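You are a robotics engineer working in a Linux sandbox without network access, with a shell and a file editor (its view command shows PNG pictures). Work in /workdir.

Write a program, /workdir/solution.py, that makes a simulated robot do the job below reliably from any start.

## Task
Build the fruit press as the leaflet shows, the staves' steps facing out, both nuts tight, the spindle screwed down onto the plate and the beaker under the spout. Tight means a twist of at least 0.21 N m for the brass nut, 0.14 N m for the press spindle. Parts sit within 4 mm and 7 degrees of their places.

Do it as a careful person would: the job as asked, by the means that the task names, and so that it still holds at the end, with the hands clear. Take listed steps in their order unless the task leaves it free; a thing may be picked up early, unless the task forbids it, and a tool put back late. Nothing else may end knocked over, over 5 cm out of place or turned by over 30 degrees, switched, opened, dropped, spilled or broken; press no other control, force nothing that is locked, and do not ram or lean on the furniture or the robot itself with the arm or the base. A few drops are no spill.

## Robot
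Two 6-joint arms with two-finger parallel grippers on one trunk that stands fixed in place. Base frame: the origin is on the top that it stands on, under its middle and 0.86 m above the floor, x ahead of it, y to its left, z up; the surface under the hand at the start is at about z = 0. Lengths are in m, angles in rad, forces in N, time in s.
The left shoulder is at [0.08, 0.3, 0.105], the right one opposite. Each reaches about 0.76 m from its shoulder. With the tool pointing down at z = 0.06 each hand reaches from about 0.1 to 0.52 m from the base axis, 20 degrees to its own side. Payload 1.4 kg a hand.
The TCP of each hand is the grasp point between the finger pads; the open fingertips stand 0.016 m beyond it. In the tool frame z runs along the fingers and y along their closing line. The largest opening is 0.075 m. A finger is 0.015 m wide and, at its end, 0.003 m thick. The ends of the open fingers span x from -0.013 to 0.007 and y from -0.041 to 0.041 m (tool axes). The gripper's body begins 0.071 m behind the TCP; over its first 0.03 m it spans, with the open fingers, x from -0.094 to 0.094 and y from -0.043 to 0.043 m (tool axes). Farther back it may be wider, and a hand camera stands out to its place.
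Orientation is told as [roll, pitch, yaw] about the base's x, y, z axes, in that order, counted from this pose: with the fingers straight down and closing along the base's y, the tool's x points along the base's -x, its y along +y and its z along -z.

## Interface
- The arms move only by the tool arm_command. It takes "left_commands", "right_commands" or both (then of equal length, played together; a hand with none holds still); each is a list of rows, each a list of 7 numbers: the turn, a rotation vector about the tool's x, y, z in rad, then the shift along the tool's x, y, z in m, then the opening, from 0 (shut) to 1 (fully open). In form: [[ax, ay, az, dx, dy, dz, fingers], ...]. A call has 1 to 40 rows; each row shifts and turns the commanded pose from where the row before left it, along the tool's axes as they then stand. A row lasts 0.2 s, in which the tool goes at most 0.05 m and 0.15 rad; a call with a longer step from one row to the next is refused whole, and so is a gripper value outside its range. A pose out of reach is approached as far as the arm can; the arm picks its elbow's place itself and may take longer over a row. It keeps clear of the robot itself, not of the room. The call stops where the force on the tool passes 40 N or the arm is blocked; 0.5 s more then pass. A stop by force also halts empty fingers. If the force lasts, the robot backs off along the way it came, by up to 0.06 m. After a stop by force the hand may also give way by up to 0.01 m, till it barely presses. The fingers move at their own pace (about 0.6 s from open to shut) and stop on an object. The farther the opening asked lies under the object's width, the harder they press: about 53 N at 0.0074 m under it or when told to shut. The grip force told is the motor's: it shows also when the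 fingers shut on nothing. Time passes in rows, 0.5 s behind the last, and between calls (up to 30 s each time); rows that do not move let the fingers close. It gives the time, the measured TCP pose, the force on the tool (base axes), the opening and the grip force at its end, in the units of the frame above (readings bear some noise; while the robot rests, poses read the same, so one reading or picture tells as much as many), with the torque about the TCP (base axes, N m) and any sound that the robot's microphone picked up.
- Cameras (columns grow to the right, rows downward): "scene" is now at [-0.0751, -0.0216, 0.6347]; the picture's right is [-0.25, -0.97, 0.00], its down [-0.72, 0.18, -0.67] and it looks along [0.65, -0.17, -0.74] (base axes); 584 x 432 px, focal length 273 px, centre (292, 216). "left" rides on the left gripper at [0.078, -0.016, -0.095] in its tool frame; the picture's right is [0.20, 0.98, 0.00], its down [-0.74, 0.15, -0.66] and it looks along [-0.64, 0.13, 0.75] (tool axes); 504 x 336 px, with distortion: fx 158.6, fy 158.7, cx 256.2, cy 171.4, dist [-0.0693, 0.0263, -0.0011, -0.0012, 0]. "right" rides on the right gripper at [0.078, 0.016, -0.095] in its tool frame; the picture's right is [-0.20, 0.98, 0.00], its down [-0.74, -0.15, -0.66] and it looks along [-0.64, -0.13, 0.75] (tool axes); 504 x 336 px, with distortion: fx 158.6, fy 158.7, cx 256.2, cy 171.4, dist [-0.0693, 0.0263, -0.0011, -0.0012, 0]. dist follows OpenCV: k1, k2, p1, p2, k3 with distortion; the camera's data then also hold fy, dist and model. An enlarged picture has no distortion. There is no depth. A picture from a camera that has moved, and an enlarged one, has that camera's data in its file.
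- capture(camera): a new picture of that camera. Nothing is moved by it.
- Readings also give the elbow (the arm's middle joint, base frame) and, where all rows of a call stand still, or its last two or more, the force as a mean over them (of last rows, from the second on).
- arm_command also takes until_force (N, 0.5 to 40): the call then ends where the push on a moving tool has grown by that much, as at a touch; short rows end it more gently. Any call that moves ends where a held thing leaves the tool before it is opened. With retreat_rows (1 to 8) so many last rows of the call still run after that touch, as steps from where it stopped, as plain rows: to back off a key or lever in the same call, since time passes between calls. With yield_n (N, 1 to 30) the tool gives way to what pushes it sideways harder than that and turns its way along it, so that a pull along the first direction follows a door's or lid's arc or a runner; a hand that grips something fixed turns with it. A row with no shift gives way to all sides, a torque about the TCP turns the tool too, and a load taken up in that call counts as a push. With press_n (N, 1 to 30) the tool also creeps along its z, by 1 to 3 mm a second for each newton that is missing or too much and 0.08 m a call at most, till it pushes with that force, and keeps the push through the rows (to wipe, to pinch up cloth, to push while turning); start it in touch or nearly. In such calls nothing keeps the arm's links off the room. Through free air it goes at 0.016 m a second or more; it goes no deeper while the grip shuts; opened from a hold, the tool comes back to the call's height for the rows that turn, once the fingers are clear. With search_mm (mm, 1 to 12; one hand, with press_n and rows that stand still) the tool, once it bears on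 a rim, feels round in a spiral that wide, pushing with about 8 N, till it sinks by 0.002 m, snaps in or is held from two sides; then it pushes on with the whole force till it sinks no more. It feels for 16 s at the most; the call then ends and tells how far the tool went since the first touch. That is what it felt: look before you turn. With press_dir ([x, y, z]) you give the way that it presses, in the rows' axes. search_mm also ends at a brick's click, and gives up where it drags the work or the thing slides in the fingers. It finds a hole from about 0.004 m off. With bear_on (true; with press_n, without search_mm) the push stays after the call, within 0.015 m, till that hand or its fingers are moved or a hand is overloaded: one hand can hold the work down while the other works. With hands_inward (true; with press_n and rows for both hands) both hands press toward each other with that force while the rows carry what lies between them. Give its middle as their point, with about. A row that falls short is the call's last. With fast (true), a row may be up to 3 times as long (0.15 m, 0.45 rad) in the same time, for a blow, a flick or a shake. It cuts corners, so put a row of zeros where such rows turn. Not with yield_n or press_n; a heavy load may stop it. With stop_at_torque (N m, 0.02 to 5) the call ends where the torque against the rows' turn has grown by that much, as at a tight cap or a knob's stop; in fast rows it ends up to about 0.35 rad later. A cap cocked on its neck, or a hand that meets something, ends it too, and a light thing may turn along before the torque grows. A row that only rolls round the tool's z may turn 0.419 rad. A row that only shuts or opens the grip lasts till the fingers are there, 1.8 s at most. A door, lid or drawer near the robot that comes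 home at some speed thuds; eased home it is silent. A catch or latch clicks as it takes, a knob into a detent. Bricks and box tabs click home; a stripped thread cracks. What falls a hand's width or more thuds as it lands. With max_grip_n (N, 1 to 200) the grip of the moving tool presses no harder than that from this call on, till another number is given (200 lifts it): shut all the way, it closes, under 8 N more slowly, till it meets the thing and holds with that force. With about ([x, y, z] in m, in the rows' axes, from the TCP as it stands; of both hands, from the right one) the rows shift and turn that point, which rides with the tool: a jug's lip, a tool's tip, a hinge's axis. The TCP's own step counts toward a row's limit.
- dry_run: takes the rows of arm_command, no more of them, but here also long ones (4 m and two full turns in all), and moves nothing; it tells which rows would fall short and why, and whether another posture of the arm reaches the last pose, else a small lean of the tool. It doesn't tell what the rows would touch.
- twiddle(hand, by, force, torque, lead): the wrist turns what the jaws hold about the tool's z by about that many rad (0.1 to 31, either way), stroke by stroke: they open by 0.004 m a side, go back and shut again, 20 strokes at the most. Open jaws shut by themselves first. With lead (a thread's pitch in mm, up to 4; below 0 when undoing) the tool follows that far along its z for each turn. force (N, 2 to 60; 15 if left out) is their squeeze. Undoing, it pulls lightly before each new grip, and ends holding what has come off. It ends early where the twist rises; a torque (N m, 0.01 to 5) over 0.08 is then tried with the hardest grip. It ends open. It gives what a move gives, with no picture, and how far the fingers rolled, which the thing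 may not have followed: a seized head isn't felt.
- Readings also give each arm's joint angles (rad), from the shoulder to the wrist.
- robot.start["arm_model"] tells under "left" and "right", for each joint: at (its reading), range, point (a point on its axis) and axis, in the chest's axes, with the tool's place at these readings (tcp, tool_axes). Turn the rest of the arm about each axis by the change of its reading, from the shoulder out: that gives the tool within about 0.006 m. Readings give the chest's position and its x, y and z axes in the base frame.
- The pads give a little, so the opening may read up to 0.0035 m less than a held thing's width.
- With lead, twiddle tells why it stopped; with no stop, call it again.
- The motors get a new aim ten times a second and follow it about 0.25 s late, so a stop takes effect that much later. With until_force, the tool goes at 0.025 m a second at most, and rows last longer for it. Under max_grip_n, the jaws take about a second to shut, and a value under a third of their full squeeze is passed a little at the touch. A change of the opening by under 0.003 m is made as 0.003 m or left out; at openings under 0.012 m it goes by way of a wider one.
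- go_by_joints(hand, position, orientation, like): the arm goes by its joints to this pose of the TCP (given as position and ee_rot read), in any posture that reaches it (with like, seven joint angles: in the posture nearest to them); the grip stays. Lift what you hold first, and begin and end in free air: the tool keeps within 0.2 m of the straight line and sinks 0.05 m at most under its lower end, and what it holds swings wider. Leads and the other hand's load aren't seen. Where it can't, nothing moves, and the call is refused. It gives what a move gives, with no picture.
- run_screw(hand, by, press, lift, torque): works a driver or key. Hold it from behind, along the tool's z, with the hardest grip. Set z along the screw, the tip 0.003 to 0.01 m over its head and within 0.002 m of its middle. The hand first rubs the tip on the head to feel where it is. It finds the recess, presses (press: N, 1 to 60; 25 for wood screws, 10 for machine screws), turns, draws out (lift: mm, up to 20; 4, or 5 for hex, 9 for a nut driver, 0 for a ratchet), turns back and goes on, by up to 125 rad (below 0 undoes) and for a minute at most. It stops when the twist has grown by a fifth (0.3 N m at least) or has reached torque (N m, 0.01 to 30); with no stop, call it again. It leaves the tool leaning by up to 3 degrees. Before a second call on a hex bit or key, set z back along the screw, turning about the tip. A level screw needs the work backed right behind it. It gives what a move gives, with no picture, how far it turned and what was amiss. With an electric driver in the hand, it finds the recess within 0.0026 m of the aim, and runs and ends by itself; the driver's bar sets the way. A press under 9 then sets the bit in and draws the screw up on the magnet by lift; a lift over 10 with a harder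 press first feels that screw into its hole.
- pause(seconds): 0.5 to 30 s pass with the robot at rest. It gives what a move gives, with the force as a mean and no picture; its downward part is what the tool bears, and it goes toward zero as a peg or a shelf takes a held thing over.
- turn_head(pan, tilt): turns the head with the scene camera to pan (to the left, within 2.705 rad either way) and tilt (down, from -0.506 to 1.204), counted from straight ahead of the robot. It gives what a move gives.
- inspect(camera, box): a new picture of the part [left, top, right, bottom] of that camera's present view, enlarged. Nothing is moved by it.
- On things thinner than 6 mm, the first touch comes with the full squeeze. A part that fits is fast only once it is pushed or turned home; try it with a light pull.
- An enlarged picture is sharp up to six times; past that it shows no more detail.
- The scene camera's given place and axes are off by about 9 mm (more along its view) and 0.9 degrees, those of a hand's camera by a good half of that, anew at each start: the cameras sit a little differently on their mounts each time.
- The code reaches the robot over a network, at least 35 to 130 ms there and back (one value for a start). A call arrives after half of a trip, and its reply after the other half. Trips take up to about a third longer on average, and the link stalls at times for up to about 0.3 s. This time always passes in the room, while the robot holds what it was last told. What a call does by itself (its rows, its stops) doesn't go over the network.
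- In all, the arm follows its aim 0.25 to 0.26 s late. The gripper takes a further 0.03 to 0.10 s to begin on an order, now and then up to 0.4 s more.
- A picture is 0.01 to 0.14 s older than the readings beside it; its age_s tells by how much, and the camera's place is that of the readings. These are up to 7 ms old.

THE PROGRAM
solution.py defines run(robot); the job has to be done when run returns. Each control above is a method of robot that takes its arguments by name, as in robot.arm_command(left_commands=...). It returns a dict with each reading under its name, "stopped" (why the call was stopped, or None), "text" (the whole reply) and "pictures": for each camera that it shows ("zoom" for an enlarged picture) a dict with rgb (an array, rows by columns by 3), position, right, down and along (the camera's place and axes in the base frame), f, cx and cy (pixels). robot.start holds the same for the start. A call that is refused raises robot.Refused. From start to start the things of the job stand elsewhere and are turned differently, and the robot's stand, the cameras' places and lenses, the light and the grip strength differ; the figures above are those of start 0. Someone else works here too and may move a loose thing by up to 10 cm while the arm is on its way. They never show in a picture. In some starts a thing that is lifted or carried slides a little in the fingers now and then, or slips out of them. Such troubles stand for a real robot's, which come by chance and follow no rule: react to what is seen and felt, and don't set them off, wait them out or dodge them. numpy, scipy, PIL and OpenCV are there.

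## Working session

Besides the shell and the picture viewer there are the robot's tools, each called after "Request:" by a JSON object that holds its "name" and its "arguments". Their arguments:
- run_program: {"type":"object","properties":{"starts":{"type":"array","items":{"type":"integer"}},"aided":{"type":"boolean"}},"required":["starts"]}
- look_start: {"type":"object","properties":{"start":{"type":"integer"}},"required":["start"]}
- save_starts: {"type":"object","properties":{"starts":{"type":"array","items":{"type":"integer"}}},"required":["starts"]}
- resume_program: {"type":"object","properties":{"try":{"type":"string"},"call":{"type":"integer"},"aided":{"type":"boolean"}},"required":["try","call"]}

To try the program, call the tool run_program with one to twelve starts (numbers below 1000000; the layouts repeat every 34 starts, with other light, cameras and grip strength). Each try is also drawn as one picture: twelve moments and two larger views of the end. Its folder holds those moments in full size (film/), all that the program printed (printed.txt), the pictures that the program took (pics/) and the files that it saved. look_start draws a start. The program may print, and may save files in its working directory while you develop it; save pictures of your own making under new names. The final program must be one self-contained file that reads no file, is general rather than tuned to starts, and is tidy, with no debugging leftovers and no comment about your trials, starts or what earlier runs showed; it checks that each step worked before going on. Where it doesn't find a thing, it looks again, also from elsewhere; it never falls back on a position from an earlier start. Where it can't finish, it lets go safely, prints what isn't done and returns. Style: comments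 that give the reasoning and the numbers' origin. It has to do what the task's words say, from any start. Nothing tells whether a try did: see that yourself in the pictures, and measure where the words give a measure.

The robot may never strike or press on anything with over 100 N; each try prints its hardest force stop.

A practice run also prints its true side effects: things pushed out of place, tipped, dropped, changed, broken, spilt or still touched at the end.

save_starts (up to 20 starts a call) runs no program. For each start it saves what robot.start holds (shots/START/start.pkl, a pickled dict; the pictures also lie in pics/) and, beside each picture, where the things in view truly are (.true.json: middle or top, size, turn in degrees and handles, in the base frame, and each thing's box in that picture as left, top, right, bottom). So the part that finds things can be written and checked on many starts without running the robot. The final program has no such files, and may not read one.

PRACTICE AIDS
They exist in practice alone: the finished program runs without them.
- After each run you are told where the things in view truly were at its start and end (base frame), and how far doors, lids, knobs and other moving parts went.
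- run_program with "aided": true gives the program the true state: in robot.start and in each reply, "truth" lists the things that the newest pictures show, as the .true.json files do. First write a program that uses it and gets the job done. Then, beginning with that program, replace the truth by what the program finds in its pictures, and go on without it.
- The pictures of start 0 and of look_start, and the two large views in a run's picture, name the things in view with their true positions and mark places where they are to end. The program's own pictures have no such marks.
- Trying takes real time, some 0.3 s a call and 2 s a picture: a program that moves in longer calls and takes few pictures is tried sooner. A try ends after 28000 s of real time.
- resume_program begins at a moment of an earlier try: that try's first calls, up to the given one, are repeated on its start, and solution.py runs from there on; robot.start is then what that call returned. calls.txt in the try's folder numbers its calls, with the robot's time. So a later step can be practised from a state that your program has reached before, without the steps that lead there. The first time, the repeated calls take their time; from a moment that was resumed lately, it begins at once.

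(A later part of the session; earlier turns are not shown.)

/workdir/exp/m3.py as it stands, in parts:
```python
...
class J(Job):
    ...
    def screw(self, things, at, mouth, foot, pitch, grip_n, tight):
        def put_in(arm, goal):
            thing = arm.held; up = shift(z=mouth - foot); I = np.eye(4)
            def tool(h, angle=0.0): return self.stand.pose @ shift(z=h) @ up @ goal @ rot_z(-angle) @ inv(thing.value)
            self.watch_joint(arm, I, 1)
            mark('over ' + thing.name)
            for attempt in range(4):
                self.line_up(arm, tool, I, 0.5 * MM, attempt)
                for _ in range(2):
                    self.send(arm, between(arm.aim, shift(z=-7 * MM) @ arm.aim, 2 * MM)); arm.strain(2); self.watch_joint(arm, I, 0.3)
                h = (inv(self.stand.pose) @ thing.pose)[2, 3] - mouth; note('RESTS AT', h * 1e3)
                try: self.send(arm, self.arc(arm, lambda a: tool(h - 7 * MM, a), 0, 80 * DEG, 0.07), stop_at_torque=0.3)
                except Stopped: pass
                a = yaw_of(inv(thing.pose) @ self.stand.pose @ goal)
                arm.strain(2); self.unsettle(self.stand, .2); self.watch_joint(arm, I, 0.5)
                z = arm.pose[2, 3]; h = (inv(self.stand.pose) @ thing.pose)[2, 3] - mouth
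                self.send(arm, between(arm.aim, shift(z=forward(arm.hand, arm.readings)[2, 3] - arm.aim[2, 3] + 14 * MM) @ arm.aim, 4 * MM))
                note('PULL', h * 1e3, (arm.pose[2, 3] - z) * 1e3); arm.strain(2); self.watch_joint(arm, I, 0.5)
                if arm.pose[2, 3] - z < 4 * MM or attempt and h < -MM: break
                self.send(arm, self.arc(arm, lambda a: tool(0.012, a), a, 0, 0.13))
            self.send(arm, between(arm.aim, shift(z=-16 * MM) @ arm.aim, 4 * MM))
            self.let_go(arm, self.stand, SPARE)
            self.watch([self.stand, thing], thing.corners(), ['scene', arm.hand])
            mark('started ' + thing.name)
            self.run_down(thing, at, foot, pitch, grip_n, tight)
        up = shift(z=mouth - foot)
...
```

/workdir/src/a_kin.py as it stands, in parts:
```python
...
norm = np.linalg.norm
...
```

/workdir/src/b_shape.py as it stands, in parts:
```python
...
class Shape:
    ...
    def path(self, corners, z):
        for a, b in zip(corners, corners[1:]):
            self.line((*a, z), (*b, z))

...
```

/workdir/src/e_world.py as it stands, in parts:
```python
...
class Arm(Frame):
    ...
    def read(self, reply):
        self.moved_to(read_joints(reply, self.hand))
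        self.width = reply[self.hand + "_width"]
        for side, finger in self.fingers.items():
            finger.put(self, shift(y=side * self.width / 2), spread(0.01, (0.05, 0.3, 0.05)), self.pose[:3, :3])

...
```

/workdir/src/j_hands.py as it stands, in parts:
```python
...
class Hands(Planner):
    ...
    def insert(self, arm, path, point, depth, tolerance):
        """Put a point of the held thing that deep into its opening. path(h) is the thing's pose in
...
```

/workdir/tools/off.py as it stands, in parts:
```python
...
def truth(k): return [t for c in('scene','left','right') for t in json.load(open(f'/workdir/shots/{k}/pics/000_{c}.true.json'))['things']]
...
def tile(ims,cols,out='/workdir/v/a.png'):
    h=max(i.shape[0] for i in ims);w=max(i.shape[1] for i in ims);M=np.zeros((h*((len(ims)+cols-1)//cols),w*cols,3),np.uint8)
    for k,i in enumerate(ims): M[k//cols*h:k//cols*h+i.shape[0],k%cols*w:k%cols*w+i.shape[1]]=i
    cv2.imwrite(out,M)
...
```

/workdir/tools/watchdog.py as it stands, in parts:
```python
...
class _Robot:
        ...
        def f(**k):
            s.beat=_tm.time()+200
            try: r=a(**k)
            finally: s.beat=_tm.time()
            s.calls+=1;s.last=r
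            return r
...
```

```bash
cd /workdir && for k in 1 4 6 10 12; do grep MARK runs/012_start$k/log.txt | grep -v turn | awk '{printf "%s %s %s%s; ", $1,$2,$4,$5}'; echo; done; grep TURN runs/012_start1/log.txt | cut -c1-150 | sed -n '1,3p;15,22p;30,40p'; nproc; free -g | head -2; cat tools/watchdog.py; cat tools/mock.py | head -80
```

```text
102 146/226/45 calibrated; 152 187/278/47 sieve; 188 215/321/50 plate; 252 264/407/54 beam; 274 289/437/56 overnut; 307 313/486/59 startednut; 406 576/849/62 downnut; 409 578/851/62 nut; 431 607/885/64 overspindle; 482 653/974/69 startedspindle; 600 890/1294/75 downspindle; 602 891/1296/75 spindle; 
106 165/222/45 calibrated; 147 197/268/48 sieve; 184 228/316/51 plate; 245 272/381/55 beam; 263 290/406/56 overnut; 298 318/458/58 startednut; 395 551/758/64 downnut; 398 553/760/64 nut; 444 609/832/69 overspindle; 470 632/880/72 startedspindle; 565 885/1270/79 downspindle; 567 887/1271/79 spindle; 
149 186/250/49 calibrated; 224 259/359/68 sieve; 267 295/406/71 plate; 324 338/467/74 beam; 343 358/491/75 overnut; 375 382/541/77 startednut; 489 638/927/83 downnut; 492 641/929/83 nut; 545 708/1020/101 overspindle; 580 737/1077/105 startedspindle; 691 996/1440/111 downspindle; 714 1018/1477/115 overspindle; 742 1049/1518/129 spindle; 
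290 276/388/80 calibrated; 331 307/433/83 sieve; 369 336/474/86 plate; 426 376/531/89 beam; 503 440/601/98 overnut; 533 463/647/100 startednut; 607 642/890/104 nut; 890 848/1177/167 overspindle; 919 869/1215/170 startedspindle; 1011 1099/1495/176 downspindle; 1036 1122/1527/179 overspindle; 
103 147/213/41 calibrated; 154 189/267/44 sieve; 188 216/308/47 plate; 253 266/391/50 beam; 275 288/418/52 overnut; 303 308/464/55 startednut; 417 569/849/59 downnut; 420 571/851/59 nut; 439 590/876/61 overspindle; 467 612/923/65 startedspindle; 560 837/1245/70 downspindle; 826 1059/1554/133 spindle; 
317 340/522/60 TURN 0  125 left 6.85 Mz 0.02 miss [ 0.4 -0.8 -0.   0.2  0.9  4.6] stand [-0. -0. -0.]
321 355/542/60 TURN 1  125 left 6.49 Mz 0.06 miss [-0.5  0.3 -0.  -1.2  1.1 -1.5] stand [-0.  -0.   0.2]
325 368/557/60 TURN 2  125 left 6.04 Mz 0.06 miss [-0.1  0.1 -0.   0.1  1.3 -1.9] stand [ 0.  -0.1  0.1]
381 530/782/62 TURN 14  124 left 0.89 Mz 0.07 miss [ 0.1 -0.8 -0.  -1.1  2.1  1.1] stand [ 0.  -0.   0.1]
386 542/802/62 TURN 15  125 left 0.39 Mz 0.06 miss [-0.3 -0.6  0.  -1.8  2.3  1. ] stand [-0.1 -0.  -0.4]
396 559/826/62 TURN 16  125 left 0.06 Mz 0.05 miss [-0.2 -0.2 -0.  -1.5  1.1  1. ] stand [-0.  -0.   0.3]
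405 575/848/62 TURN 17 STOP 114 left -0.24 Mz -0.05 miss [ 1.  -0.   0.  -2.7  2.5 -0.5] stand [ 0.  -0.3  0. ]
490 674/1001/69 TURN 0  115 left 16.13 Mz 0.04 miss [-1.5 -0.2  0.  -0.2 -0.3 -0.2] stand [0.1 0.1 0.2]
498 689/1022/70 TURN 1  115 left 15.00 Mz 0.08 miss [-0.9 -0.   0.  -0.2  0.8 -1.5] stand [ 0.1  0.3 -0.1]
505 703/1043/70 TURN 2  116 left 13.72 Mz 0.02 miss [-1.7 -0.2  0.   0.   0.2  0.3] stand [0.  0.2 0. ]
512 718/1065/70 TURN 3  115 left 12.43 Mz 0.02 miss [-1.6 -0.4 -0.   0.3  0.  -1.1] stand [ 0.  -0.1  0.2]
575 842/1232/73 TURN 11  115 left 2.14 Mz 0.07 miss [-1.4 -0.7  0.  -0.2 -0.4 -0.3] stand [-0.   0.1 -0.1]
583 858/1254/74 TURN 12  116 left 1.10 Mz 0.06 miss [-1.3 -0.6  0.  -0.1  1.4 -1.4] stand [-0.   0.1 -0.1]
590 872/1273/74 TURN 13  115 left -0.22 Mz 0.0 miss [-1.5 -0.6  0.   0.  -0.4 -0.7] stand [-0.  0.  0.]
599 888/1293/75 TURN 14 STOP 113 left -1.59 Mz -0.13 miss [-1.4 -1.3  0.   0.6 -0.2 -0.5] stand [ 0.  -0.3  0.2]
2
               total        used        free      shared  buff/cache   available
Mem:               3           0           3           0           0           3


# ---- practice only: ends a try that stalls or overruns
import threading as _th, ctypes as _ct, time as _tm, traceback as _tb, os as _os
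class Overdue(BaseException): pass
class _Robot:
    def __init__(s,r): s._r=r;s.calls=0;s.beat=_tm.time();s.last=None
    def __getattr__(s,n):
        a=getattr(s._r,n)
        if n in('start','Refused'): return a
        def f(**k):
            s.beat=_tm.time()+200
            try: r=a(**k)
            finally: s.beat=_tm.time()
            s.calls+=1;s.last=r
            return r
        return f
_run=run
def run(robot):
    R=_Robot(robot);t0=_tm.time();me=_th.get_ident();done=_th.Event()
    def dog():
        n=0
        while not done.wait(2):
            if _tm.time()-t0>LIMIT or _tm.time()-R.beat>STALL:
                n+=1
                if n%8==1: _ct.pythonapi.PyThreadState_SetAsyncExc(_ct.c_ulong(me),_ct.py_object(Overdue))
                if n>60: _os._exit(1)
    _th.Thread(target=dog,daemon=True).start()
    try: _run(R)
    except Overdue: print('WATCHDOG',round(_tm.time()-t0),'')
    except Exception: open('crash.txt','w').write(_tb.format_exc());print('CRASH',_tb.format_exc()[-100:])
    finally: done.set()
"""Runs solution.py against a crude stand-in to catch plain errors (pictures are blank; fits are faked)."""
import sys,os,pickle,types,numpy as np,time
os.makedirs('/tmp/mock',exist_ok=True);os.chdir('/tmp/mock');os.system('rm -f /tmp/mock/*')
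S={};exec(compile(open('/workdir/solution.py').read(),'/workdir/solution.py','exec'),S);globals().update({k:v for k,v in S.items() if k[:2]!='__'})
k=int(sys.argv[1])
sys.path.insert(0,'/workdir/tools');import t1
B,V,d=t1.survey(k,False);wide=t1.pic([f for f in sorted(t1.glob.glob(d+'/pics/*.png')) if '/000_' not in f][0])
class R:
    class Refused(Exception): pass
    def __init__(s):
        s.start=pickle.load(open(f'/workdir/shots/{k}/start.pkl','rb'));s.T={h:read_pose(s.start,h) for h in SIDE};s.w={h:.075 for h in SIDE};s.t=0
    def reply(s):
        r=dict(s.start,text='',time=s.t,pictures={})
        for h,T in s.T.items():
            q=inverse(h,T);r.update({h+'_position':T[:3,3],h+'_ee_rot':Rotation.from_matrix((T@FINGERS_DOWN)[:3,:3]).as_euler('xyz'),h+'_joint angles':np.insert(q,2,0),h+'_width':s.w[h],h+'_mean force':[0,0,0]})
        return r
    def arm_command(s,**o):
        for h in SIDE:
            rows=o.get(h+'_commands',[]);assert len(rows)<=40
            for r in rows:
                assert norm(r[:3])<=.15 and norm(r[3:6])<=.05 and 0<=r[6]<=1,r
                s.T[h]=s.T[h]@pose(turn(r[:3]),r[3:6]);s.w[h]=r[6]*.075 or s.least;s.t+=.2
                if joint_room(inverse(h,s.T[h]))<0: print('LIMIT',inverse(h,s.T[h]))
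        s.t+=.5;return s.reply()
    def pause(s,**o): return s.reply()
    turn_head=dry_run=pause
    def capture(s,**o): return dict(pictures=dict(scene=wide))
    def inspect(s,camera,box):
        if camera=='scene': p=wide
        else:
            p=dict(s.start['pictures'][camera]);C=s.T[camera]@inv(read_pose(s.start,camera))@camera_pose(p);p.update(position=C[:3,3],right=C[:3,0],down=C[:3,1],along=C[:3,2])
        H,W=p['rgb'].shape[:2];assert 0<=box[0]<box[2]<=W and 0<=box[1]<box[3]<=H,box;z=W/(box[2]-box[0]);im=np.zeros((H,W,3),'f4')
        p=dict(p,f=p['f']*z,cx=(p['cx']-box[0])*z,cy=(p['cy']-box[1])*z)
        if camera=='scene':
            u,v=np.meshgrid(np.arange(W),np.arange(H));X=np.stack([(u-p['cx']+.5)/p['f'],(v-p['cy']+.5)/p['f'],0*u+1],-1)
            for w in V: im=np.where(w.holds(X,1)[...,None],sample(w.smooth,w.pixels(X)),im)
        return dict(pictures=dict(zoom=dict(p,rgb=im)))
S['Eyes'].confirm=lambda *a,**k:[]
_ex=S['Eyes'].examine
def ex(j,t,h):
    T=t.pose;_ex(j,t,h);t.put(None,T,spread(0,0));return True
S['Eyes'].examine=ex
S['Job'].sits=lambda j,t,seat:t.found and norm((inv(j.stand.pose@seat)@t.pose)[:3,3])<.03
def shut(j,arm,thing,width,force=0):
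    j.robot._r.least=width-.001;j.send(arm,[0.0])
S['Hands'].shut=shut
t0=time.time();S['_run'](S['_Robot'](R()));print(time.time()-t0)
```

```bash
cd /workdir && grep -n "run_down" runs/012_start4/log.txt | awk -F: '{print $2 $3}' | sed -n '1,8p;62,76p' | sed 's/run_down//g; s/put_in//; s/  */ /g' | cut -c1-215; cat tools/t14.py; sed -n 1,20p src/a_kin.py
```

```text
300 325/463/58 r travel< 30 at [ -1.1 -92.7 242. ] lead [-0.6 1.2 0.1 -0.2 0.1 -7.6] F [-0.1, 0.3, 0.3] M [0.05, -0.04, 0.02] w 46.8 0.0 
308 333/470/58 r shut< 1 {'max_grip_n' 15} at [ 0.4 -93.2 229.7] lead [ 0.7 -0.6 -0.1 -0.9 -0.5 7.6] F [-1.4, -0.1, 0.4] M [0.03, -0.04, 0.02] w 29.4 13.1 
309 338/478/58 r < 20 {'stop_at_torque' 0.15} at [ -0.6 -93.9 228.7] lead [ 0.1 0. -0.4 0.9 2.3 0.1] F [1.4, -2.0, -0.7] M [-0.14, 0.09, 0.05] w 29.4 13.0 
310 343/482/58 r < 21 at [ -1.9 -91.4 228.3] lead [ 0.7 0.2 -0.2 2.7 -0.5 0.7] F [-3.4, 0.2, -1.7] M [-0.04, 0.02, -0.01] w 47.3 0.2 
314 346/486/58 r shut< 1 {'max_grip_n' 15} at [ 0.6 -93. 227.3] lead [ 0.6 0.3 -0.3 1.9 -0.4 1.2] F [-2.5, 1.4, 0.5] M [-0.01, -0.06, -0.03] w 29.1 14.9 
315 352/495/58 r < 20 {'stop_at_torque' 0.15} at [ -0.5 -93.9 226.8] lead [-0.2 -0.3 -0.6 1.3 1.2 0.5] F [0.9, -1.4, -1.8] M [-0.15, 0.07, 0.07] w 27.4 16.3 
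316 357/499/59 r < 21 at [ -2.1 -91.4 226.6] lead [ 0.7 -0.1 -0.2 2.9 -0.5 1.8] F [-2.4, 0.4, -1.5] M [-0.04, 0.02, -0.05] w 47.3 0.0 
319 360/504/59 r shut< 1 {'max_grip_n' 15} at [ 0.7 -92.4 227.6] lead [ 0.8 -0.2 -0.3 2.3 -1.2 1.8] F [-0.1, 0.3, -0.2] M [0.0, -0.02, 0.01] w 28.0 10.8 
499 708/987/74 l < 20 at [ 3. 2.6 283.2] lead [ 0.3 -0.7 -0.3 -1.8 -3.1 2.1] F [-0.5, 2.2, -2.9] M [0.01, 0.03, 0.0] w 69.2 0.1 
503 713/992/74 l shut< 1 {'max_grip_n' 9.0} at [ 1.3 1.2 284.4] lead [-0. -0.7 -0.4 -2.2 -4.1 0.8] F [-0.6, -1.7, 0.2] M [0.0, -0.04, 0.0] w 46.2 6.7 
504 719/1008/74 l < 19 {'stop_at_torque' 0.15} at [ -0.6 -0.4 283. ] lead [ 0. -0.2 -0.4 1.1 -0.5 -0.1] F [-0.7, -1.5, 0.0] M [0.03, 0.13, 0.03] w 46.2 6.0 
505 724/1012/74 l < 20 at [ 3.2 3.1 281.8] lead [ 0.3 -0.7 0.2 -1.8 -3.7 2.1] F [0.0, 3.6, -1.6] M [0.0, 0.01, -0.05] w 69.2 0.0 
508 728/1018/75 l shut< 1 {'max_grip_n' 9.0} at [ 1.1 0.8 281.3] lead [-0.5 -1.1 -0.3 -2.3 -3.9 2.9] F [0.0, 0.1, 0.0] M [-0.03, -0.02, -0.02] w 46.2 11.3 
509 734/1036/75 l < 19 {'stop_at_torque' 0.15} at [ -0.3 -0.3 279.9] lead [-0.1 -0.3 -0.3 0.5 -0.5 1.5] F [-4.1, -0.5, 0.7] M [0.01, -0.11, 0.04] w 46.2 10.9 
510 739/1040/75 l < 20 at [ 3.1 2.8 280.7] lead [ 0.2 -1.2 0.3 -1.8 -3.4 1.7] F [0.4, 2.5, -2.1] M [-0.05, 0.03, -0.01] w 69.2 0.0 
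513 743/1045/75 l shut< 1 {'max_grip_n' 9.0} at [ 0.5 0.9 281.4] lead [-0.1 -0.9 -0.3 -1.7 -4. 1.4] F [0.8, 0.8, -0.3] M [-0.03, -0.05, -0.02] w 46.2 11.2 
514 750/1060/75 l < 19 {'stop_at_torque' 0.15} at [ -0.1 0.2 279.9] lead [-0.2 -0.3 -0. 0.4 -1. 0.3] F [-4.4, -0.7, 0.9] M [-0.02, -0.07, 0.09] w 46.2 11.6 
515 755/1065/75 l < 20 at [ 3.8 3. 279.5] lead [ 0.2 -0.8 0. -2.4 -3.7 1.9] F [-0.6, 2.5, -1.8] M [-0.03, 0.01, -0.02] w 69.2 0.0 
518 759/1070/75 l shut< 1 {'max_grip_n' 9.0} at [ 1. 0.7 280.2] lead [-0. -0.8 -0.4 -2.5 -3.9 1.2] F [-0.9, 0.8, -0.9] M [-0.01, 0.0, -0.04] w 46.2 11.5 
519 766/1085/75 l < 19 {'stop_at_torque' 0.15} at [ -0.1 -0.2 278.9] lead [-0.2 -0.2 -0.3 0.3 -0.6 -0.1] F [-1.3, -1.0, 0.2] M [0.0, 0.04, 0.08] w 46.2 10.8 
520 770/1089/75 l < 20 at [ 3.9 2.7 277.7] lead [ 0.5 -1.1 -0.1 -2.7 -3.5 2.1] F [-0.2, 2.7, -1.9] M [-0.01, 0.03, -0.03] w 69.2 0.0 
526 777/1095/76 l shut< 1 {'max_grip_n' 9.0} at [ -0.3 0.5 275.3] lead [-0.3 -1. -0.2 -2.9 -3.2 3.2] F [0.6, -1.3, 0.8] M [-0.01, -0.03, -0.02] w 46.2 7.0 
527 785/1113/76 l < 19 {'stop_at_torque' 0.15} at [ 0.6 1.2 273.8] lead [-1. -0.6 -0.2 -0.3 -2.1 3.6] F [-3.4, 0.2, -0.4] M [0.07, -0.07, 0.05] w 46.2 7.3 
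from off import *
KS=[0,1,2,3,4,5,6,7,8,10,11,12,13,14,15]
def setup(k):
    j=Job(start(k));th=truth(k);T={t['name'].split()[1]:t for t in th};z=spread(0,0)
    P=lambda n:shift(*T[n]['centre'][:2],T[n]['foot_top_z'][0])@rot_z((T[n]['yaw']+90)*DEG)
    for a in j.arms.values(): a.moved_to(PARK)
    sv=np.unique([t['centre'] for t in th if t['name']=='oak stave'],axis=0);L=shift(*sv.mean(0)[:2])@rot_z((T['stave']['yaw']+90)*DEG)
    j.mats[0].put(None,L,z);j.mats[1].put(None,P('beam')@shift(-.0335,0,-.022),z);j.stand.put(None,P('stand')@shift(.0425),z)
    for n in 'hoop sieve plate beam beaker'.split(): getattr(j,n).put(None,P(n),z)
    for i,s in enumerate(j.staves): s.put(None,L@shift((i//5-.5)*.067,(2-i%5)*.052,.012),z)
    return j
def build(j):
    for t,T in [(s,slot_pose(i)) for i,s in enumerate(j.staves)]+[(j.hoop,HOOP_SEAT),(j.sieve,SIEVE_SEAT),(j.plate,PLATE_SEAT)]: t.put(j.stand,T,spread(0,0))
f=lambda e:''.join('.123456789#'[int(np.ceil(x*10))] for x in e)
if __name__=='__main__':
  for k in KS:
    j=setup(k);build(j);print(k,j.stand.pose[:2,3]*1e3,round(yaw_of(j.stand.pose)/DEG),j.beam.pose[:2,3]*1e3)
    tl=range(10,70,10)
    G=[grips((0,y,9),(90,),tl,40,28.4) for y in(-50,-28,28)]+[grips((0,0,26),(h,),tl,40,24) for h in range(0,180,15)]
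    for n,T,h in(('rack',j.beam.pose,.025),('seat',j.stand.pose@BEAM_SEAT,.045)):
        o=[]
        for a in j.arms.values():
            E=[j.ease(a,j.beam,from_above(T,h)[None],g,SPARE)[0].max(0) for g in G];o.append(' '.join(map(f,E[:3]+[np.max(E[3:],0)])))
        print('  ',n,' | '.join(o))
import collections
import contextlib
import functools
import itertools

import cv2
import numpy as np
from scipy.spatial import ConvexHull, cKDTree
from scipy.spatial.distance import cdist
from scipy.spatial.transform import Rotation

MM = 0.001
DEG = np.pi / 180
UP = np.array([0.0, 0.0, 1.0])
norm = np.linalg.norm
inv = np.linalg.inv


class Trouble(Exception):
    """A step could not be done; the message says which and why."""
```

```bash
cd /workdir && cat > /tmp/m.py <<'E'
import numpy as np
for k in (1,4,6,10,12):
    S=np.loadtxt(f'runs/012_start{k}/sends.txt'); L=open(f'runs/012_start{k}/log.txt').read().split('\n')
    kind={}
    for l in L:
        if 'run_down' in l:
            c=int(l.split()[0]); kind[c]='fwd' if 'stop_at_torque' in l else 'shut' if 'shut<' in l else 'back' if ' run_down<' in l else 'x'
            if 'stopped' in l: kind[c]='STOP'
    for side in (-1,1):
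        o=[]
        for name in ('back','shut','fwd','STOP'):
            r=np.array([s[-6:] for s in S if kind.get(int(s[0]))==name and s[1]==side])
            if len(r): o.append('%s %.2f+-%.2f |F|%.1f'%(name,r[:,2].mean(),r[:,2].std(),np.linalg.norm(r[:,3:5],axis=1).mean()))
        print(k,side,*o,sep='  ')
    free=S[[kind.get(int(s[0])) is None and s[2]==0 for s in S]]
    print('   free Mz', np.percentile(free[:,-4],[0,5,50,95,100]).round(2))
E
python /tmp/m.py; ls runs/011_* -d; cat tools/off.py
```

```text
1  -1  back -0.02+-0.03 |F|3.0  shut -0.01+-0.03 |F|1.3  fwd 0.05+-0.02 |F|2.8  STOP 0.00+-0.06 |F|2.0
1  1  back -0.01+-0.02 |F|2.6  shut 0.01+-0.04 |F|1.2  fwd 0.04+-0.02 |F|3.5  STOP -0.13+-0.00 |F|2.0
   free Mz [-0.06 -0.04  0.    0.04  0.07]
4  -1  back -0.03+-0.02 |F|2.8  shut 0.02+-0.02 |F|1.8  fwd 0.04+-0.02 |F|3.1  STOP -0.12+-0.00 |F|3.6
4  1  back -0.03+-0.03 |F|2.7  shut -0.02+-0.03 |F|1.1  fwd 0.05+-0.02 |F|3.1  STOP -0.10+-0.00 |F|1.8
   free Mz [-0.07 -0.05  0.    0.04  0.06]
6  -1  back 0.01+-0.01 |F|3.2  shut -0.01+-0.03 |F|2.0  fwd 0.05+-0.02 |F|2.5  STOP -0.31+-0.00 |F|1.4
6  1  back -0.02+-0.02 |F|3.1  shut -0.01+-0.03 |F|1.5  fwd 0.04+-0.03 |F|2.5  STOP -0.22+-0.00 |F|0.5
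   free Mz [-0.12 -0.04  0.    0.04  0.08]
10  -1  back -0.01+-0.02 |F|2.5  shut -0.01+-0.03 |F|2.0  fwd 0.03+-0.02 |F|2.9
10  1  back -0.01+-0.02 |F|2.7  shut -0.01+-0.04 |F|1.5  fwd 0.04+-0.02 |F|2.8  STOP -0.19+-0.00 |F|1.5
   free Mz [-0.11 -0.05  0.    0.04  0.08]
12  -1  back -0.01+-0.03 |F|3.6  shut -0.01+-0.02 |F|2.0  fwd 0.04+-0.02 |F|3.4  STOP -0.29+-0.00 |F|1.9
12  1  back -0.01+-0.02 |F|2.5  shut -0.02+-0.02 |F|1.7  fwd 0.04+-0.02 |F|2.2  STOP -0.18+-0.00 |F|1.2
   free Mz [-0.09 -0.06 -0.01  0.04  0.06]
runs/011_start0
runs/011_start1
runs/011_start10
runs/011_start11
runs/011_start12
runs/011_start13
runs/011_start14
runs/011_start3
runs/011_start4
runs/011_start5
runs/011_start6
runs/011_start7
import sys,glob,json,pickle,time,types
for f in sorted(glob.glob('/workdir/src/[a-z]_*.py')): exec(compile(open(f).read(),f,'exec'))
np.set_printoptions(precision=1,suppress=True,linewidth=200)
def pic(f): return dict({k:np.array(v) for k,v in json.load(open(f[:-3]+'json')).items()},rgb=cv2.imread(f)[...,::-1])
def start(k): return types.SimpleNamespace(start=pickle.load(open(f'/workdir/shots/{k}/start.pkl','rb')))
def truth(k): return [t for c in('scene','left','right') for t in json.load(open(f'/workdir/shots/{k}/pics/000_{c}.true.json'))['things']]
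def draw(B,v,s=1,gain=1.2,things=None):
    im=cv2.resize(cv2.convertScaleAbs(v.rgb[...,::-1],alpha=gain),None,fx=s,fy=s,interpolation=cv2.INTER_CUBIC)
    for o,_,t in B.belief.sights([v],things or [t for t in B.fixed+B.parts if t.found],0):
        for u in (o.uv+.5)*s-.5: cv2.circle(im,tuple(np.rint(u*8).astype(int)),6,(0,0,255),-1,cv2.LINE_AA,3)
    return im
def tile(ims,cols,out='/workdir/v/a.png'):
    h=max(i.shape[0] for i in ims);w=max(i.shape[1] for i in ims);M=np.zeros((h*((len(ims)+cols-1)//cols),w*cols,3),np.uint8)
    for k,i in enumerate(ims): M[k//cols*h:k//cols*h+i.shape[0],k%cols*w:k%cols*w+i.shape[1]]=i
    cv2.imwrite(out,M)
def rect(V,F,lim,s,grid=10):
    x,y=np.meshgrid(np.arange(lim[0],lim[1],1/s),np.arange(lim[3],lim[2],-1/s));o=0
    for v in V:
        X=apply(inv(v.camera.pose)@F,np.stack([x,y,0*x],-1)*MM);uv=v.pixels(X).astype('f4');o=np.where(v.holds(X,1)[...,None],cv2.remap(v.rgb,uv[...,0],uv[...,1],cv2.INTER_CUBIC),o)
    o=o[...,::-1].clip(0,255).astype('u1');g=o.copy()
    for a in range(-1000,1000,grid):
        c=(255,255,0) if a%(5*grid) else (0,0,255);u,w=int((a-lim[0])*s),int((lim[3]-a)*s);cv2.line(g,(u,0),(u,9999),c);cv2.line(g,(0,w),(9999,w),c)
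        if a%(grid*(1 if grid*s>=30 else 5))==0:
            for im in(o,g): cv2.putText(im,str(a),(u-8,10),0,.33,(0,255,255));cv2.putText(im,str(a),(0,w+3),0,.33,(0,255,255))
    return cv2.addWeighted(o,.75,g,.25,0)
_d=open('/workdir/tools/dev.py').read();exec(_d[_d.index('def state_of'):_d.index('def mark')])
U=np.array([1/DEG]*3+[1e3]*3)
def job(d): return globals().get('Job',Eyes)(types.SimpleNamespace(start=pickle.load(open(d+'/start.pkl','rb'))))
def look(j,d,n):
    s=pickle.load(open(d+'/look_%04d.pkl'%n,'rb'));set_state(j,s);F=j.belief.frames
    return [View(pic(pics(d)[c]),j.cameras[name]) for c,name in s['views']],[F[i] for i in s['wanted']],[F[i] for i in s['others']]
def looks(d): return [int(f[-8:-4]) for f in sorted(glob.glob(d+'/look_*.pkl'))]
@functools.lru_cache(50)
def pics(d):
    C=[int(l.split()[0]) for l in open(d+'/calls.txt') if 'inspect' in l or 'capture' in l]
    F=sorted([f for f in glob.glob(d+'/pics/*.png') if '/000_' not in f],key=lambda f:int(f.split('/')[-1].split('_')[0]))
    return dict(zip(C[::-1],F[::-1]))
```

```bash
cd /workdir && cat runs/01[12]_*/log.txt | grep -c DRY; grep -A1 "DRY.*short" runs/01[12]_*/log.txt | cut -c1-330 | head -12; echo; grep -h TROUBLE runs/01[12]_*/log.txt | cut -d' ' -f3- | cut -c1-90 | sort | uniq -c | sort -rn; grep -B3 "TROUBLE.*reach" runs/012_start10/log.txt | cut -c1-200; grep -B4 "TROUBLE.*missed" runs/012_start10/log.txt | sed 's/  */ /g' | cut -c1-180;  grep "FOUND\|PLAN\|TROUBLE" runs/012_start11/log.txt | cut -c1-100
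```

```text
367
runs/012_start10/log.txt:1045 1125/1543/182    DRY 'right hand would fall short: row 2 (row 2: joint 4 at its end (1 is at the shoulder); short by 0.019 m and 0.07 rad; another posture of the arm reaches the last pose)'
runs/012_start10/log.txt-1046 1129/1544/182 TROUBLE the right arm was stopped: out of reach

     31 TROUBLE the left arm was stopped: out of reach
     10 TROUBLE no grip takes the sieve to its place
      9 TROUBLE the right arm is too short
      4 TROUBLE the right arm was stopped: out of reach
      3 TROUBLE the stave is not where it should be
      2 TROUBLE the spindle is nowhere to be seen
      2 TROUBLE the right arm was stopped: stopped in row 15 (right hand): the torque grew by the 
      2 TROUBLE the left arm was stopped: stopped in row 16 (left hand): the torque grew by the am
      2 TROUBLE the fingers missed the nut
      1 TROUBLE the spindle is not where it should be
      1 TROUBLE the right arm was stopped: stopped in row 8 (right hand): the arm was blocked (han
      1 TROUBLE the right arm was stopped: stopped in row 3 (right hand): the held thing left the 
      1 TROUBLE the right arm was stopped: stopped in row 23 (right hand): the torque grew by the 
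      1 TROUBLE the right arm was stopped: stopped in row 19 (right hand): the torque grew by the 
      1 TROUBLE the right arm was stopped: stopped in row 15 (right hand): the held thing left the
      1 TROUBLE the right arm was stopped: stopped in row 13 (right hand): the torque grew by the 
      1 TROUBLE the right arm was stopped: stopped in row 13 (right hand): the held thing left the
      1 TROUBLE the left arm was stopped: stopped in row 9 (left hand): the torque grew by the amo
      1 TROUBLE the left arm was stopped: stopped in row 3 (left hand): the held thing left the to
      1 TROUBLE the left arm was stopped: stopped in row 27 (left hand): the force on the tool pas
      1 TROUBLE the left arm was stopped: stopped in row 20 (left hand): the force on the tool pas
      1 TROUBLE the left arm was stopped: stopped in row 18 (left hand): the torque grew by the am
      1 TROUBLE the left arm was stopped: stopped in row 17 (left hand): the torque grew by the am
      1 TROUBLE the left arm was stopped: stopped in row 14 (left hand): the held thing left the t
      1 TROUBLE the left arm was stopped: stopped in row 1 (left hand): the force on the tool pass
      1 TROUBLE no grip takes the spindle to its place
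601 639/886/103      miss [ 0.1 -0.3  1.5  1.3 -2.4 -0.5]
602 639/886/103   r slide<_ 1  at [ -0.7 -90.5 222.5] lead [ 0.2  0.7  1.2  2.3 -5.   0.1] F [-1.6, 0.2, 0.0] M [-0.06, -0.03, 0.01] w 47.3 0.0  
602 639/886/103      miss [-0.1  0.6  0.9  1.3 -2.4 -0.2]
603 640/887/103 TROUBLE the right arm was stopped: out of reach
--
1044 1125/1537/181 TROUBLE the right arm is too short
1044 1125/1538/182 PLAN spindle 15 right score 0.45 spot [ 362.7 -306.3   16.2] w 46 tilt 36 [-0.5  0.2 84.1]
1045 1125/1543/182    DRY 'right hand would fall short: row 2 (row 2: joint 4 at its end (1 is at the shoulder); short by 0.019 m and 0.07 rad; another posture of the arm reaches the last pose)'
1046 1129/1544/182 TROUBLE the right arm was stopped: out of reach
439 388/543/90 miss [ 1.2 0.3 0.3 0.2 -0.7 1.7]
440 389/544/90 r slide<_ 1 at [-141.8 -339.4 32.3] lead [ 0.3 -0.6 0.3 4.3 0.1 2.8] F [-1.9, 1.0, -1.7] M [-0.04, -0.01, -0.02] w 43.7 0.1 
440 389/544/90 miss [ 0.6 0.2 -0. -0.8 0.1 0.3]
441 390/545/90 r shut<pick 1 {'max_grip_n': 200} at [-140.7 -339.7 33.4] lead [-0.1 -0.4 0.4 3.1 0.2 1.8] F [0.5, 1.0, -0.7] M [0.01, -0.02, 0.0] w 0.0 40.0 
441 390/545/90 TROUBLE the fingers missed the nut
--
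459 403/557/91 miss [-0.2 -0.2 -0. 0.3 0.3 1.5]
460 404/558/91 r slide<_ 1 at [-147.6 -378.5 28.6] lead [-0.3 -0.7 0.3 2.5 -0.5 4.2] F [0.7, 0.0, -0.4] M [0.01, -0.02, -0.01] w 43.0 0.0 
460 404/558/91 miss [-0.2 -0.2 0.1 0. -0. 0.7]
461 405/558/91 r shut<pick 1 {'max_grip_n': 200} at [-146.9 -378.6 29.3] lead [-0.3 -0.7 0.2 1.8 -0.6 3.6] F [-1.0, 0.2, -0.4] M [-0.02, -0.01, -0.03] w 0.0 41.2 
461 405/558/91 TROUBLE the fingers missed the nut
270 252/361/59 FOUND sieve True [-84.7  31.   12.5] 0.1428018755717934
270 252/361/59 FOUND plate True [-85.2  31.3  98.4] 179.12893775349875
270 252/361/59 FOUND beam True [33.8  1.1 22. ] 7.491833340751661e-06
270 252/361/59 FOUND beaker True [-255.1  495.     0.1] 0.18098116007361176
270 252/361/59 FOUND spindle True [-58.6 -84.7  14.5] 1.063105565820175
270 252/361/59 FOUND nut True [-230.7  -28.4    6.1] 33.155048450397466
270 252/361/59 FOUND nut False [-224.4  -85.    13.2] 40.907518565789445
272 253/367/62 TROUBLE no grip takes the sieve to its place
273 253/375/68 TROUBLE no grip takes the sieve to its place
274 253/382/71 TROUBLE no grip takes the sieve to its place
275 253/389/75 TROUBLE no grip takes the sieve to its place
276 253/395/78 TROUBLE no grip takes the sieve to its place
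277 253/402/83 TROUBLE no grip takes the sieve to its place
278 253/410/86 TROUBLE no grip takes the sieve to its place
279 253/418/92 TROUBLE no grip takes the sieve to its place
280 253/426/96 TROUBLE no grip takes the sieve to its place
281 253/432/99 TROUBLE no grip takes the sieve to its place
```

```bash
cd /workdir && grep "look\|PLAN" runs/012_start10/log.txt | awk '$1>426 && $1<503' | sed 's/  */ /g' | cut -c1-130; cat > /tmp/t.py <<'E'
import sys;sys.path.insert(0,'/workdir/tools')
from off import *
d='runs/012_start10/'
fs=[f for f in sorted(glob.glob(d+'o_*.jpg')) if 430<int(f[-8:-4])<462];print([f[-8:-4] for f in fs])
ims=[cv2.imread(f) for f in fs]
a=[i for i in ims if i.shape[1]>1000][:2];b=[i for i in ims if i.shape[1]==504]
tile([a[0],np.hstack(b[:2]),a[1]],1)
E
python /tmp/t.py
```

```text
428 376/532/89 look s stave 0.36/125 | [ 0. -0. 0.1 0. 0. 0. ]
428 376/533/89 PLAN nut 16 right score 0.76 home w 28 tilt 50 [ 0. -0. 12.]
433 384/539/90 look r nut 0.55/125 | 0.89 [ 11.6 0.8 -0.3 -18.7 -13.5 6.9]
437 386/542/90 look r nut 0.54/119 | 0.81 0.91 [ 3.5 1.4 0.3 9.4 -1.6 5. ]
445 392/548/90 look s | [ 0.1 -0.7 -0.3 0. 0. -0. ]
445 392/548/91 PLAN nut 16 right score 0.91 home w 28 tilt 50 [ 0. -0. 12.]
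449 395/551/91 look sr nut 0.52/126 | 0.90 [ 9.1 1.8 -0.2 2.9 -33.5 -3.3]
453 398/554/91 look r nut 0.51/125 | 0.77 0.90 [ 4.4 0.4 -0.2 -1. -4.7 1.7]
465 407/561/92 look s MISSING nut 0.18/83 | [ 0. -0. -0. -0. -0. -0.]
486 426/583/97 look r nut 0.61/127 | [-0.5 0. -0. 0.2 -1.1 -0.2]
486 426/583/97 PLAN nut 16 right score 0.86 home w 28 tilt 45 [ 0. -0. 12.]
490 429/586/98 look sr nut 0.62/186 | 0.92 [-0.5 -0.4 -0. -0.3 -0.9 0.1]
493 431/588/98 look r nut 0.68/136 | 0.85 0.85 [-0.1 -0.5 -0. 0.2 0.1 0.1]
497 434/592/98 look r nut 0.75/125 | 0.80 0.90 [-0.2 -1. -0. 1.2 -0.4 -0.1]
497 434/592/98 PLAN nut 16 right score 0.88 home w 28 tilt 44 [-1. 0.3 12.3]
502 439/599/98 look slr stand 0.83/205 nut 0.67/246 | 0.82 0.74 0.75 [-0. -0. -0.1 0.2 -0.2 0.4] [ 0.5 -0.6 0. 0.5 0.4 0. ]
['0433', '0437', '0445', '0449', '0453']Traceback (most recent call last):
  File "/tmp/t.py", line 7, in <module>
    tile([a[0],np.hstack(b[:2]),a[1]],1)
                                ~^^^
IndexError: list index out of range
```

View /workdir/v/a.png

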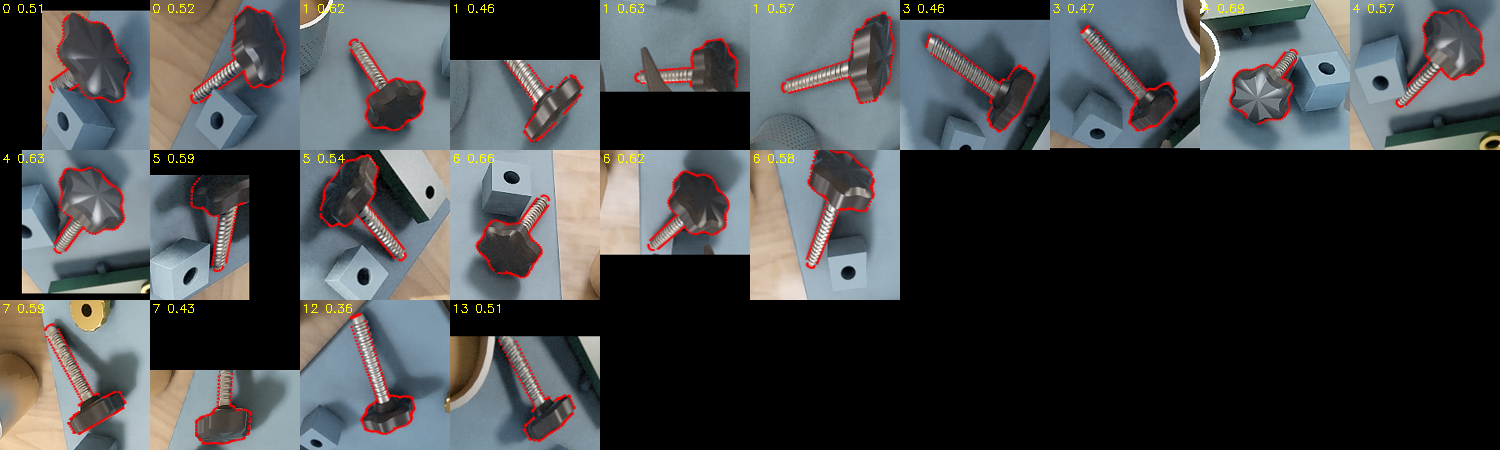

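```bash
cd /workdir && cat > tools/ov.py <<'E'
"""ov.py RUN START cols scale call...: tiles overlays"""
import sys,cv2,numpy as np,glob
r,k,cols,s=sys.argv[1],sys.argv[2],int(sys.argv[3]),float(sys.argv[4]);ims=[]
F=sorted(glob.glob(f'/workdir/runs/{r}_start{k}/o_*.jpg'))
for c in sys.argv[5:]:
    f=min(F,key=lambda f:abs(int(f[-8:-4])-int(c)));i=cv2.resize(cv2.imread(f),None,fx=s,fy=s,interpolation=cv2.INTER_AREA);cv2.putText(i,f[-8:-4],(2,12),0,.45,(0,255,255));ims.append(i)
rows=[ims[i:i+cols] for i in range(0,len(ims),cols)];rows=[np.hstack([np.pad(i,((0,max(a.shape[0] for a in R)-i.shape[0]),(0,4),(0,0))) for i in R]) for R in rows]
cv2.imwrite('/workdir/v/a.png',np.vstack([np.pad(R,((0,4),(0,max(a.shape[1] for a in rows)-R.shape[1]),(0,0))) for R in rows]))
E
python tools/ov.py 012 10 4 .5 433 437 449; sed -n 12,101p src/d_view.py; python - <<'E'
import sys;sys.path.insert(0,'/workdir/tools')
from off import *
print([(t['name'],t['centre'],t['foot_top_z']) for t in truth(11) if 'plate' in t['name'] or 'sieve' in t['name']][:3])
E
```

```text
class View:
    """A picture without distortion, and the edges in it."""

    def __init__(self, picture, camera):
        self.camera = camera
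        self.rgb = np.asarray(picture["rgb"], np.float32)
        self.smooth = cv2.GaussianBlur(self.rgb, (0, 0), 0.6)
        self.f = float(picture["f"])
        self.centre = np.array([picture["cx"], picture["cy"]]) - 0.5
        self.size = np.array(self.rgb.shape[1::-1])
        self.maps = {}

    def pixels(self, points):
        """Pixels of points given in the camera's axes."""
        return points[..., :2] / np.maximum(points[..., 2:], 0.01) * self.f + self.centre

    def holds(self, points, border=4):
        uv = self.pixels(points)
        return (points[..., 2] > 0.02) & ((uv > border) & (uv < self.size - 1 - border)).all(-1)

    def crossings(self, uv, normal, reach, ripple):
        """Offsets and strengths (0 to 1) of the edges that cross each point's normal."""
        steps = np.arange(-reach - 1, reach + 1.01, 0.5)
        line = uv[:, None] + steps[:, None] * normal[:, None]
        # Three samples, each a third of a ripple from the next, average it out.
        along = normal[:, None, ::-1] * [1, -1] * np.maximum(ripple / 3, 1.5)[:, None, None]
        left, middle, right = (sample(self.smooth, line + k * along) for k in (-1, 0, 1))
        profile = (left + middle + right) / 3
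        slope = norm(profile[:, 2:] - profile[:, :-2], axis=2)
        a, b, c = slope[:, :-2], slope[:, 1:-1], slope[:, 2:]
        # An edge counts only where it runs roughly the model's way.
        lengthwise = norm(right - left, axis=2)[:, 2:-2] / 3 * (ripple[:, None] == 0)
        peak = (b > a) & (b >= c) & (lengthwise < 0.5 * b + 1.5)
        offset = steps[2:-2] + 0.25 * (a - c) / np.minimum(a - 2 * b + c, -1e-6) * peak
        contrast = b / (profile[:, 2:-2].mean(2) + 40)
        strength = np.clip((contrast - 0.02) / 0.08, 0, 1) * peak
        # The cameras' sharpening leaves a faint echo beside each strong edge.
        return offset, strength * (b > 0.45 * cv2.dilate(b, np.ones((1, 13), np.uint8)))

    def agreement(self, level):
        """For twelve directions: how clearly such an edge lies near, in the picture halved level times."""
        if level not in self.maps:
            small = self.rgb
            for _ in range(level):
                small = cv2.pyrDown(small)
            soft = cv2.GaussianBlur(small, (0, 0), 0.5 if level else 0.8)
            gx, gy = (cv2.Scharr(soft, cv2.CV_32F, *d) / 32 for d in ((1, 0), (0, 1)))
            xx, xy, yy = (gx * gx).sum(2), (gx * gy).sum(2), (gy * gy).sum(2)
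            slope, block = np.sqrt(xx + yy), np.ones((3, 3), np.uint8)
            ridge = (slope / (cv2.dilate(slope, block) + 1e-6)) ** 2
            strength = np.clip((slope / (soft.mean(2) + 40) - 0.015) / 0.08, 0, 1) * ridge
            angle = np.arctan2(2 * xy, xx - yy)
            maps = [strength * np.exp(5 * (np.cos(angle - np.float32(k * np.pi / 6)) - 1)) for k in range(12)]
            maps = np.array([cv2.GaussianBlur(cv2.dilate(m, block), (0, 0), 0.9) for m in maps])
            # Clutter has edges of all directions, and should not count for any.
            self.maps[level] = maps - maps.mean(0)
        return self.maps[level]

    def brass(self, poses):
        """From 0 to 1, how clearly a patch of brass as large as a nut lies at each pose. Wood and mats
        fill most of any picture, and both lack the brass's excess of green over the mean of red and blue."""
        if "brass" not in self.maps:
            r, g, b = np.moveaxis(np.log(cv2.GaussianBlur(self.rgb, (0, 0), 1.2) + 8), 2, 0)
            excess = 2 * g - r - b
            self.maps["brass"] = np.clip((excess - np.median(excess) - 0.1) / 0.3, 0, 1) * (r > g - 0.15)
        middles = poses[:, None, :3] @ (0, 0, 8 * MM, 1)
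        across = unit(np.cross(middles, [0, 1, 0]))
        x, y = polar(1, np.arange(12)[:, None] * 30)
        ring = x * across + y * np.cross(unit(middles), across)
        inner, outer = (sample(self.maps["brass"], self.pixels(middles + r * ring)).mean(1) for r in (8 * MM, 21 * MM))
        return np.clip(2 * inner - 3 * outer, 0, 1)

    def thread(self, poses):
        """From 0 to 1, how clearly stripes of the spindle's pitch run along its shaft at each pose."""
        if "grey" not in self.maps:
            self.maps["grey"] = np.log(self.rgb.mean(2) + 15)
        line = poses[:, None, :3, 3] + poses[:, None, :3, 2] * np.arange(8, 62, SPINDLE_PITCH / 6)[:, None] * MM
        slopes = np.tanh(np.diff(sample(self.maps["grey"], self.pixels(line.astype(np.float32)))) / 0.15)
        return np.clip(2 * (slopes[:, 6:] * slopes[:, :-6]).mean(1) / ((slopes ** 2).mean(1) + 0.1) - 0.2, 0, 1)

    def match(self, uv, along, slack):
        """Agreement with edge points at these pixels, which may be off by slack pixels; 0 outside."""
        level = int(np.clip(np.rint(np.log2(slack / 2)), 0, 4))
        maps = self.agreement(level)
        k = np.rint(np.arctan2(along[..., 1], along[..., 0]) * (12 / np.pi) + 6).astype(int) % 12
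        u, v = np.moveaxis(np.rint(uv / 2 ** level).astype(int), -1, 0)
        cu, cv = u.clip(0, maps.shape[2] - 1), v.clip(0, maps.shape[1] - 1)
        return maps[k, cv, cu] * ((u == cu) & (v == cv))


[('mash sieve', [0.278, -0.075, 0.053], [0.012, 0.094]), ('press plate', [0.124, -0.005, 0.024], [-0.002, 0.05]), ('mash sieve', [0.278, -0.075, 0.053], [0.012, 0.094])]
```

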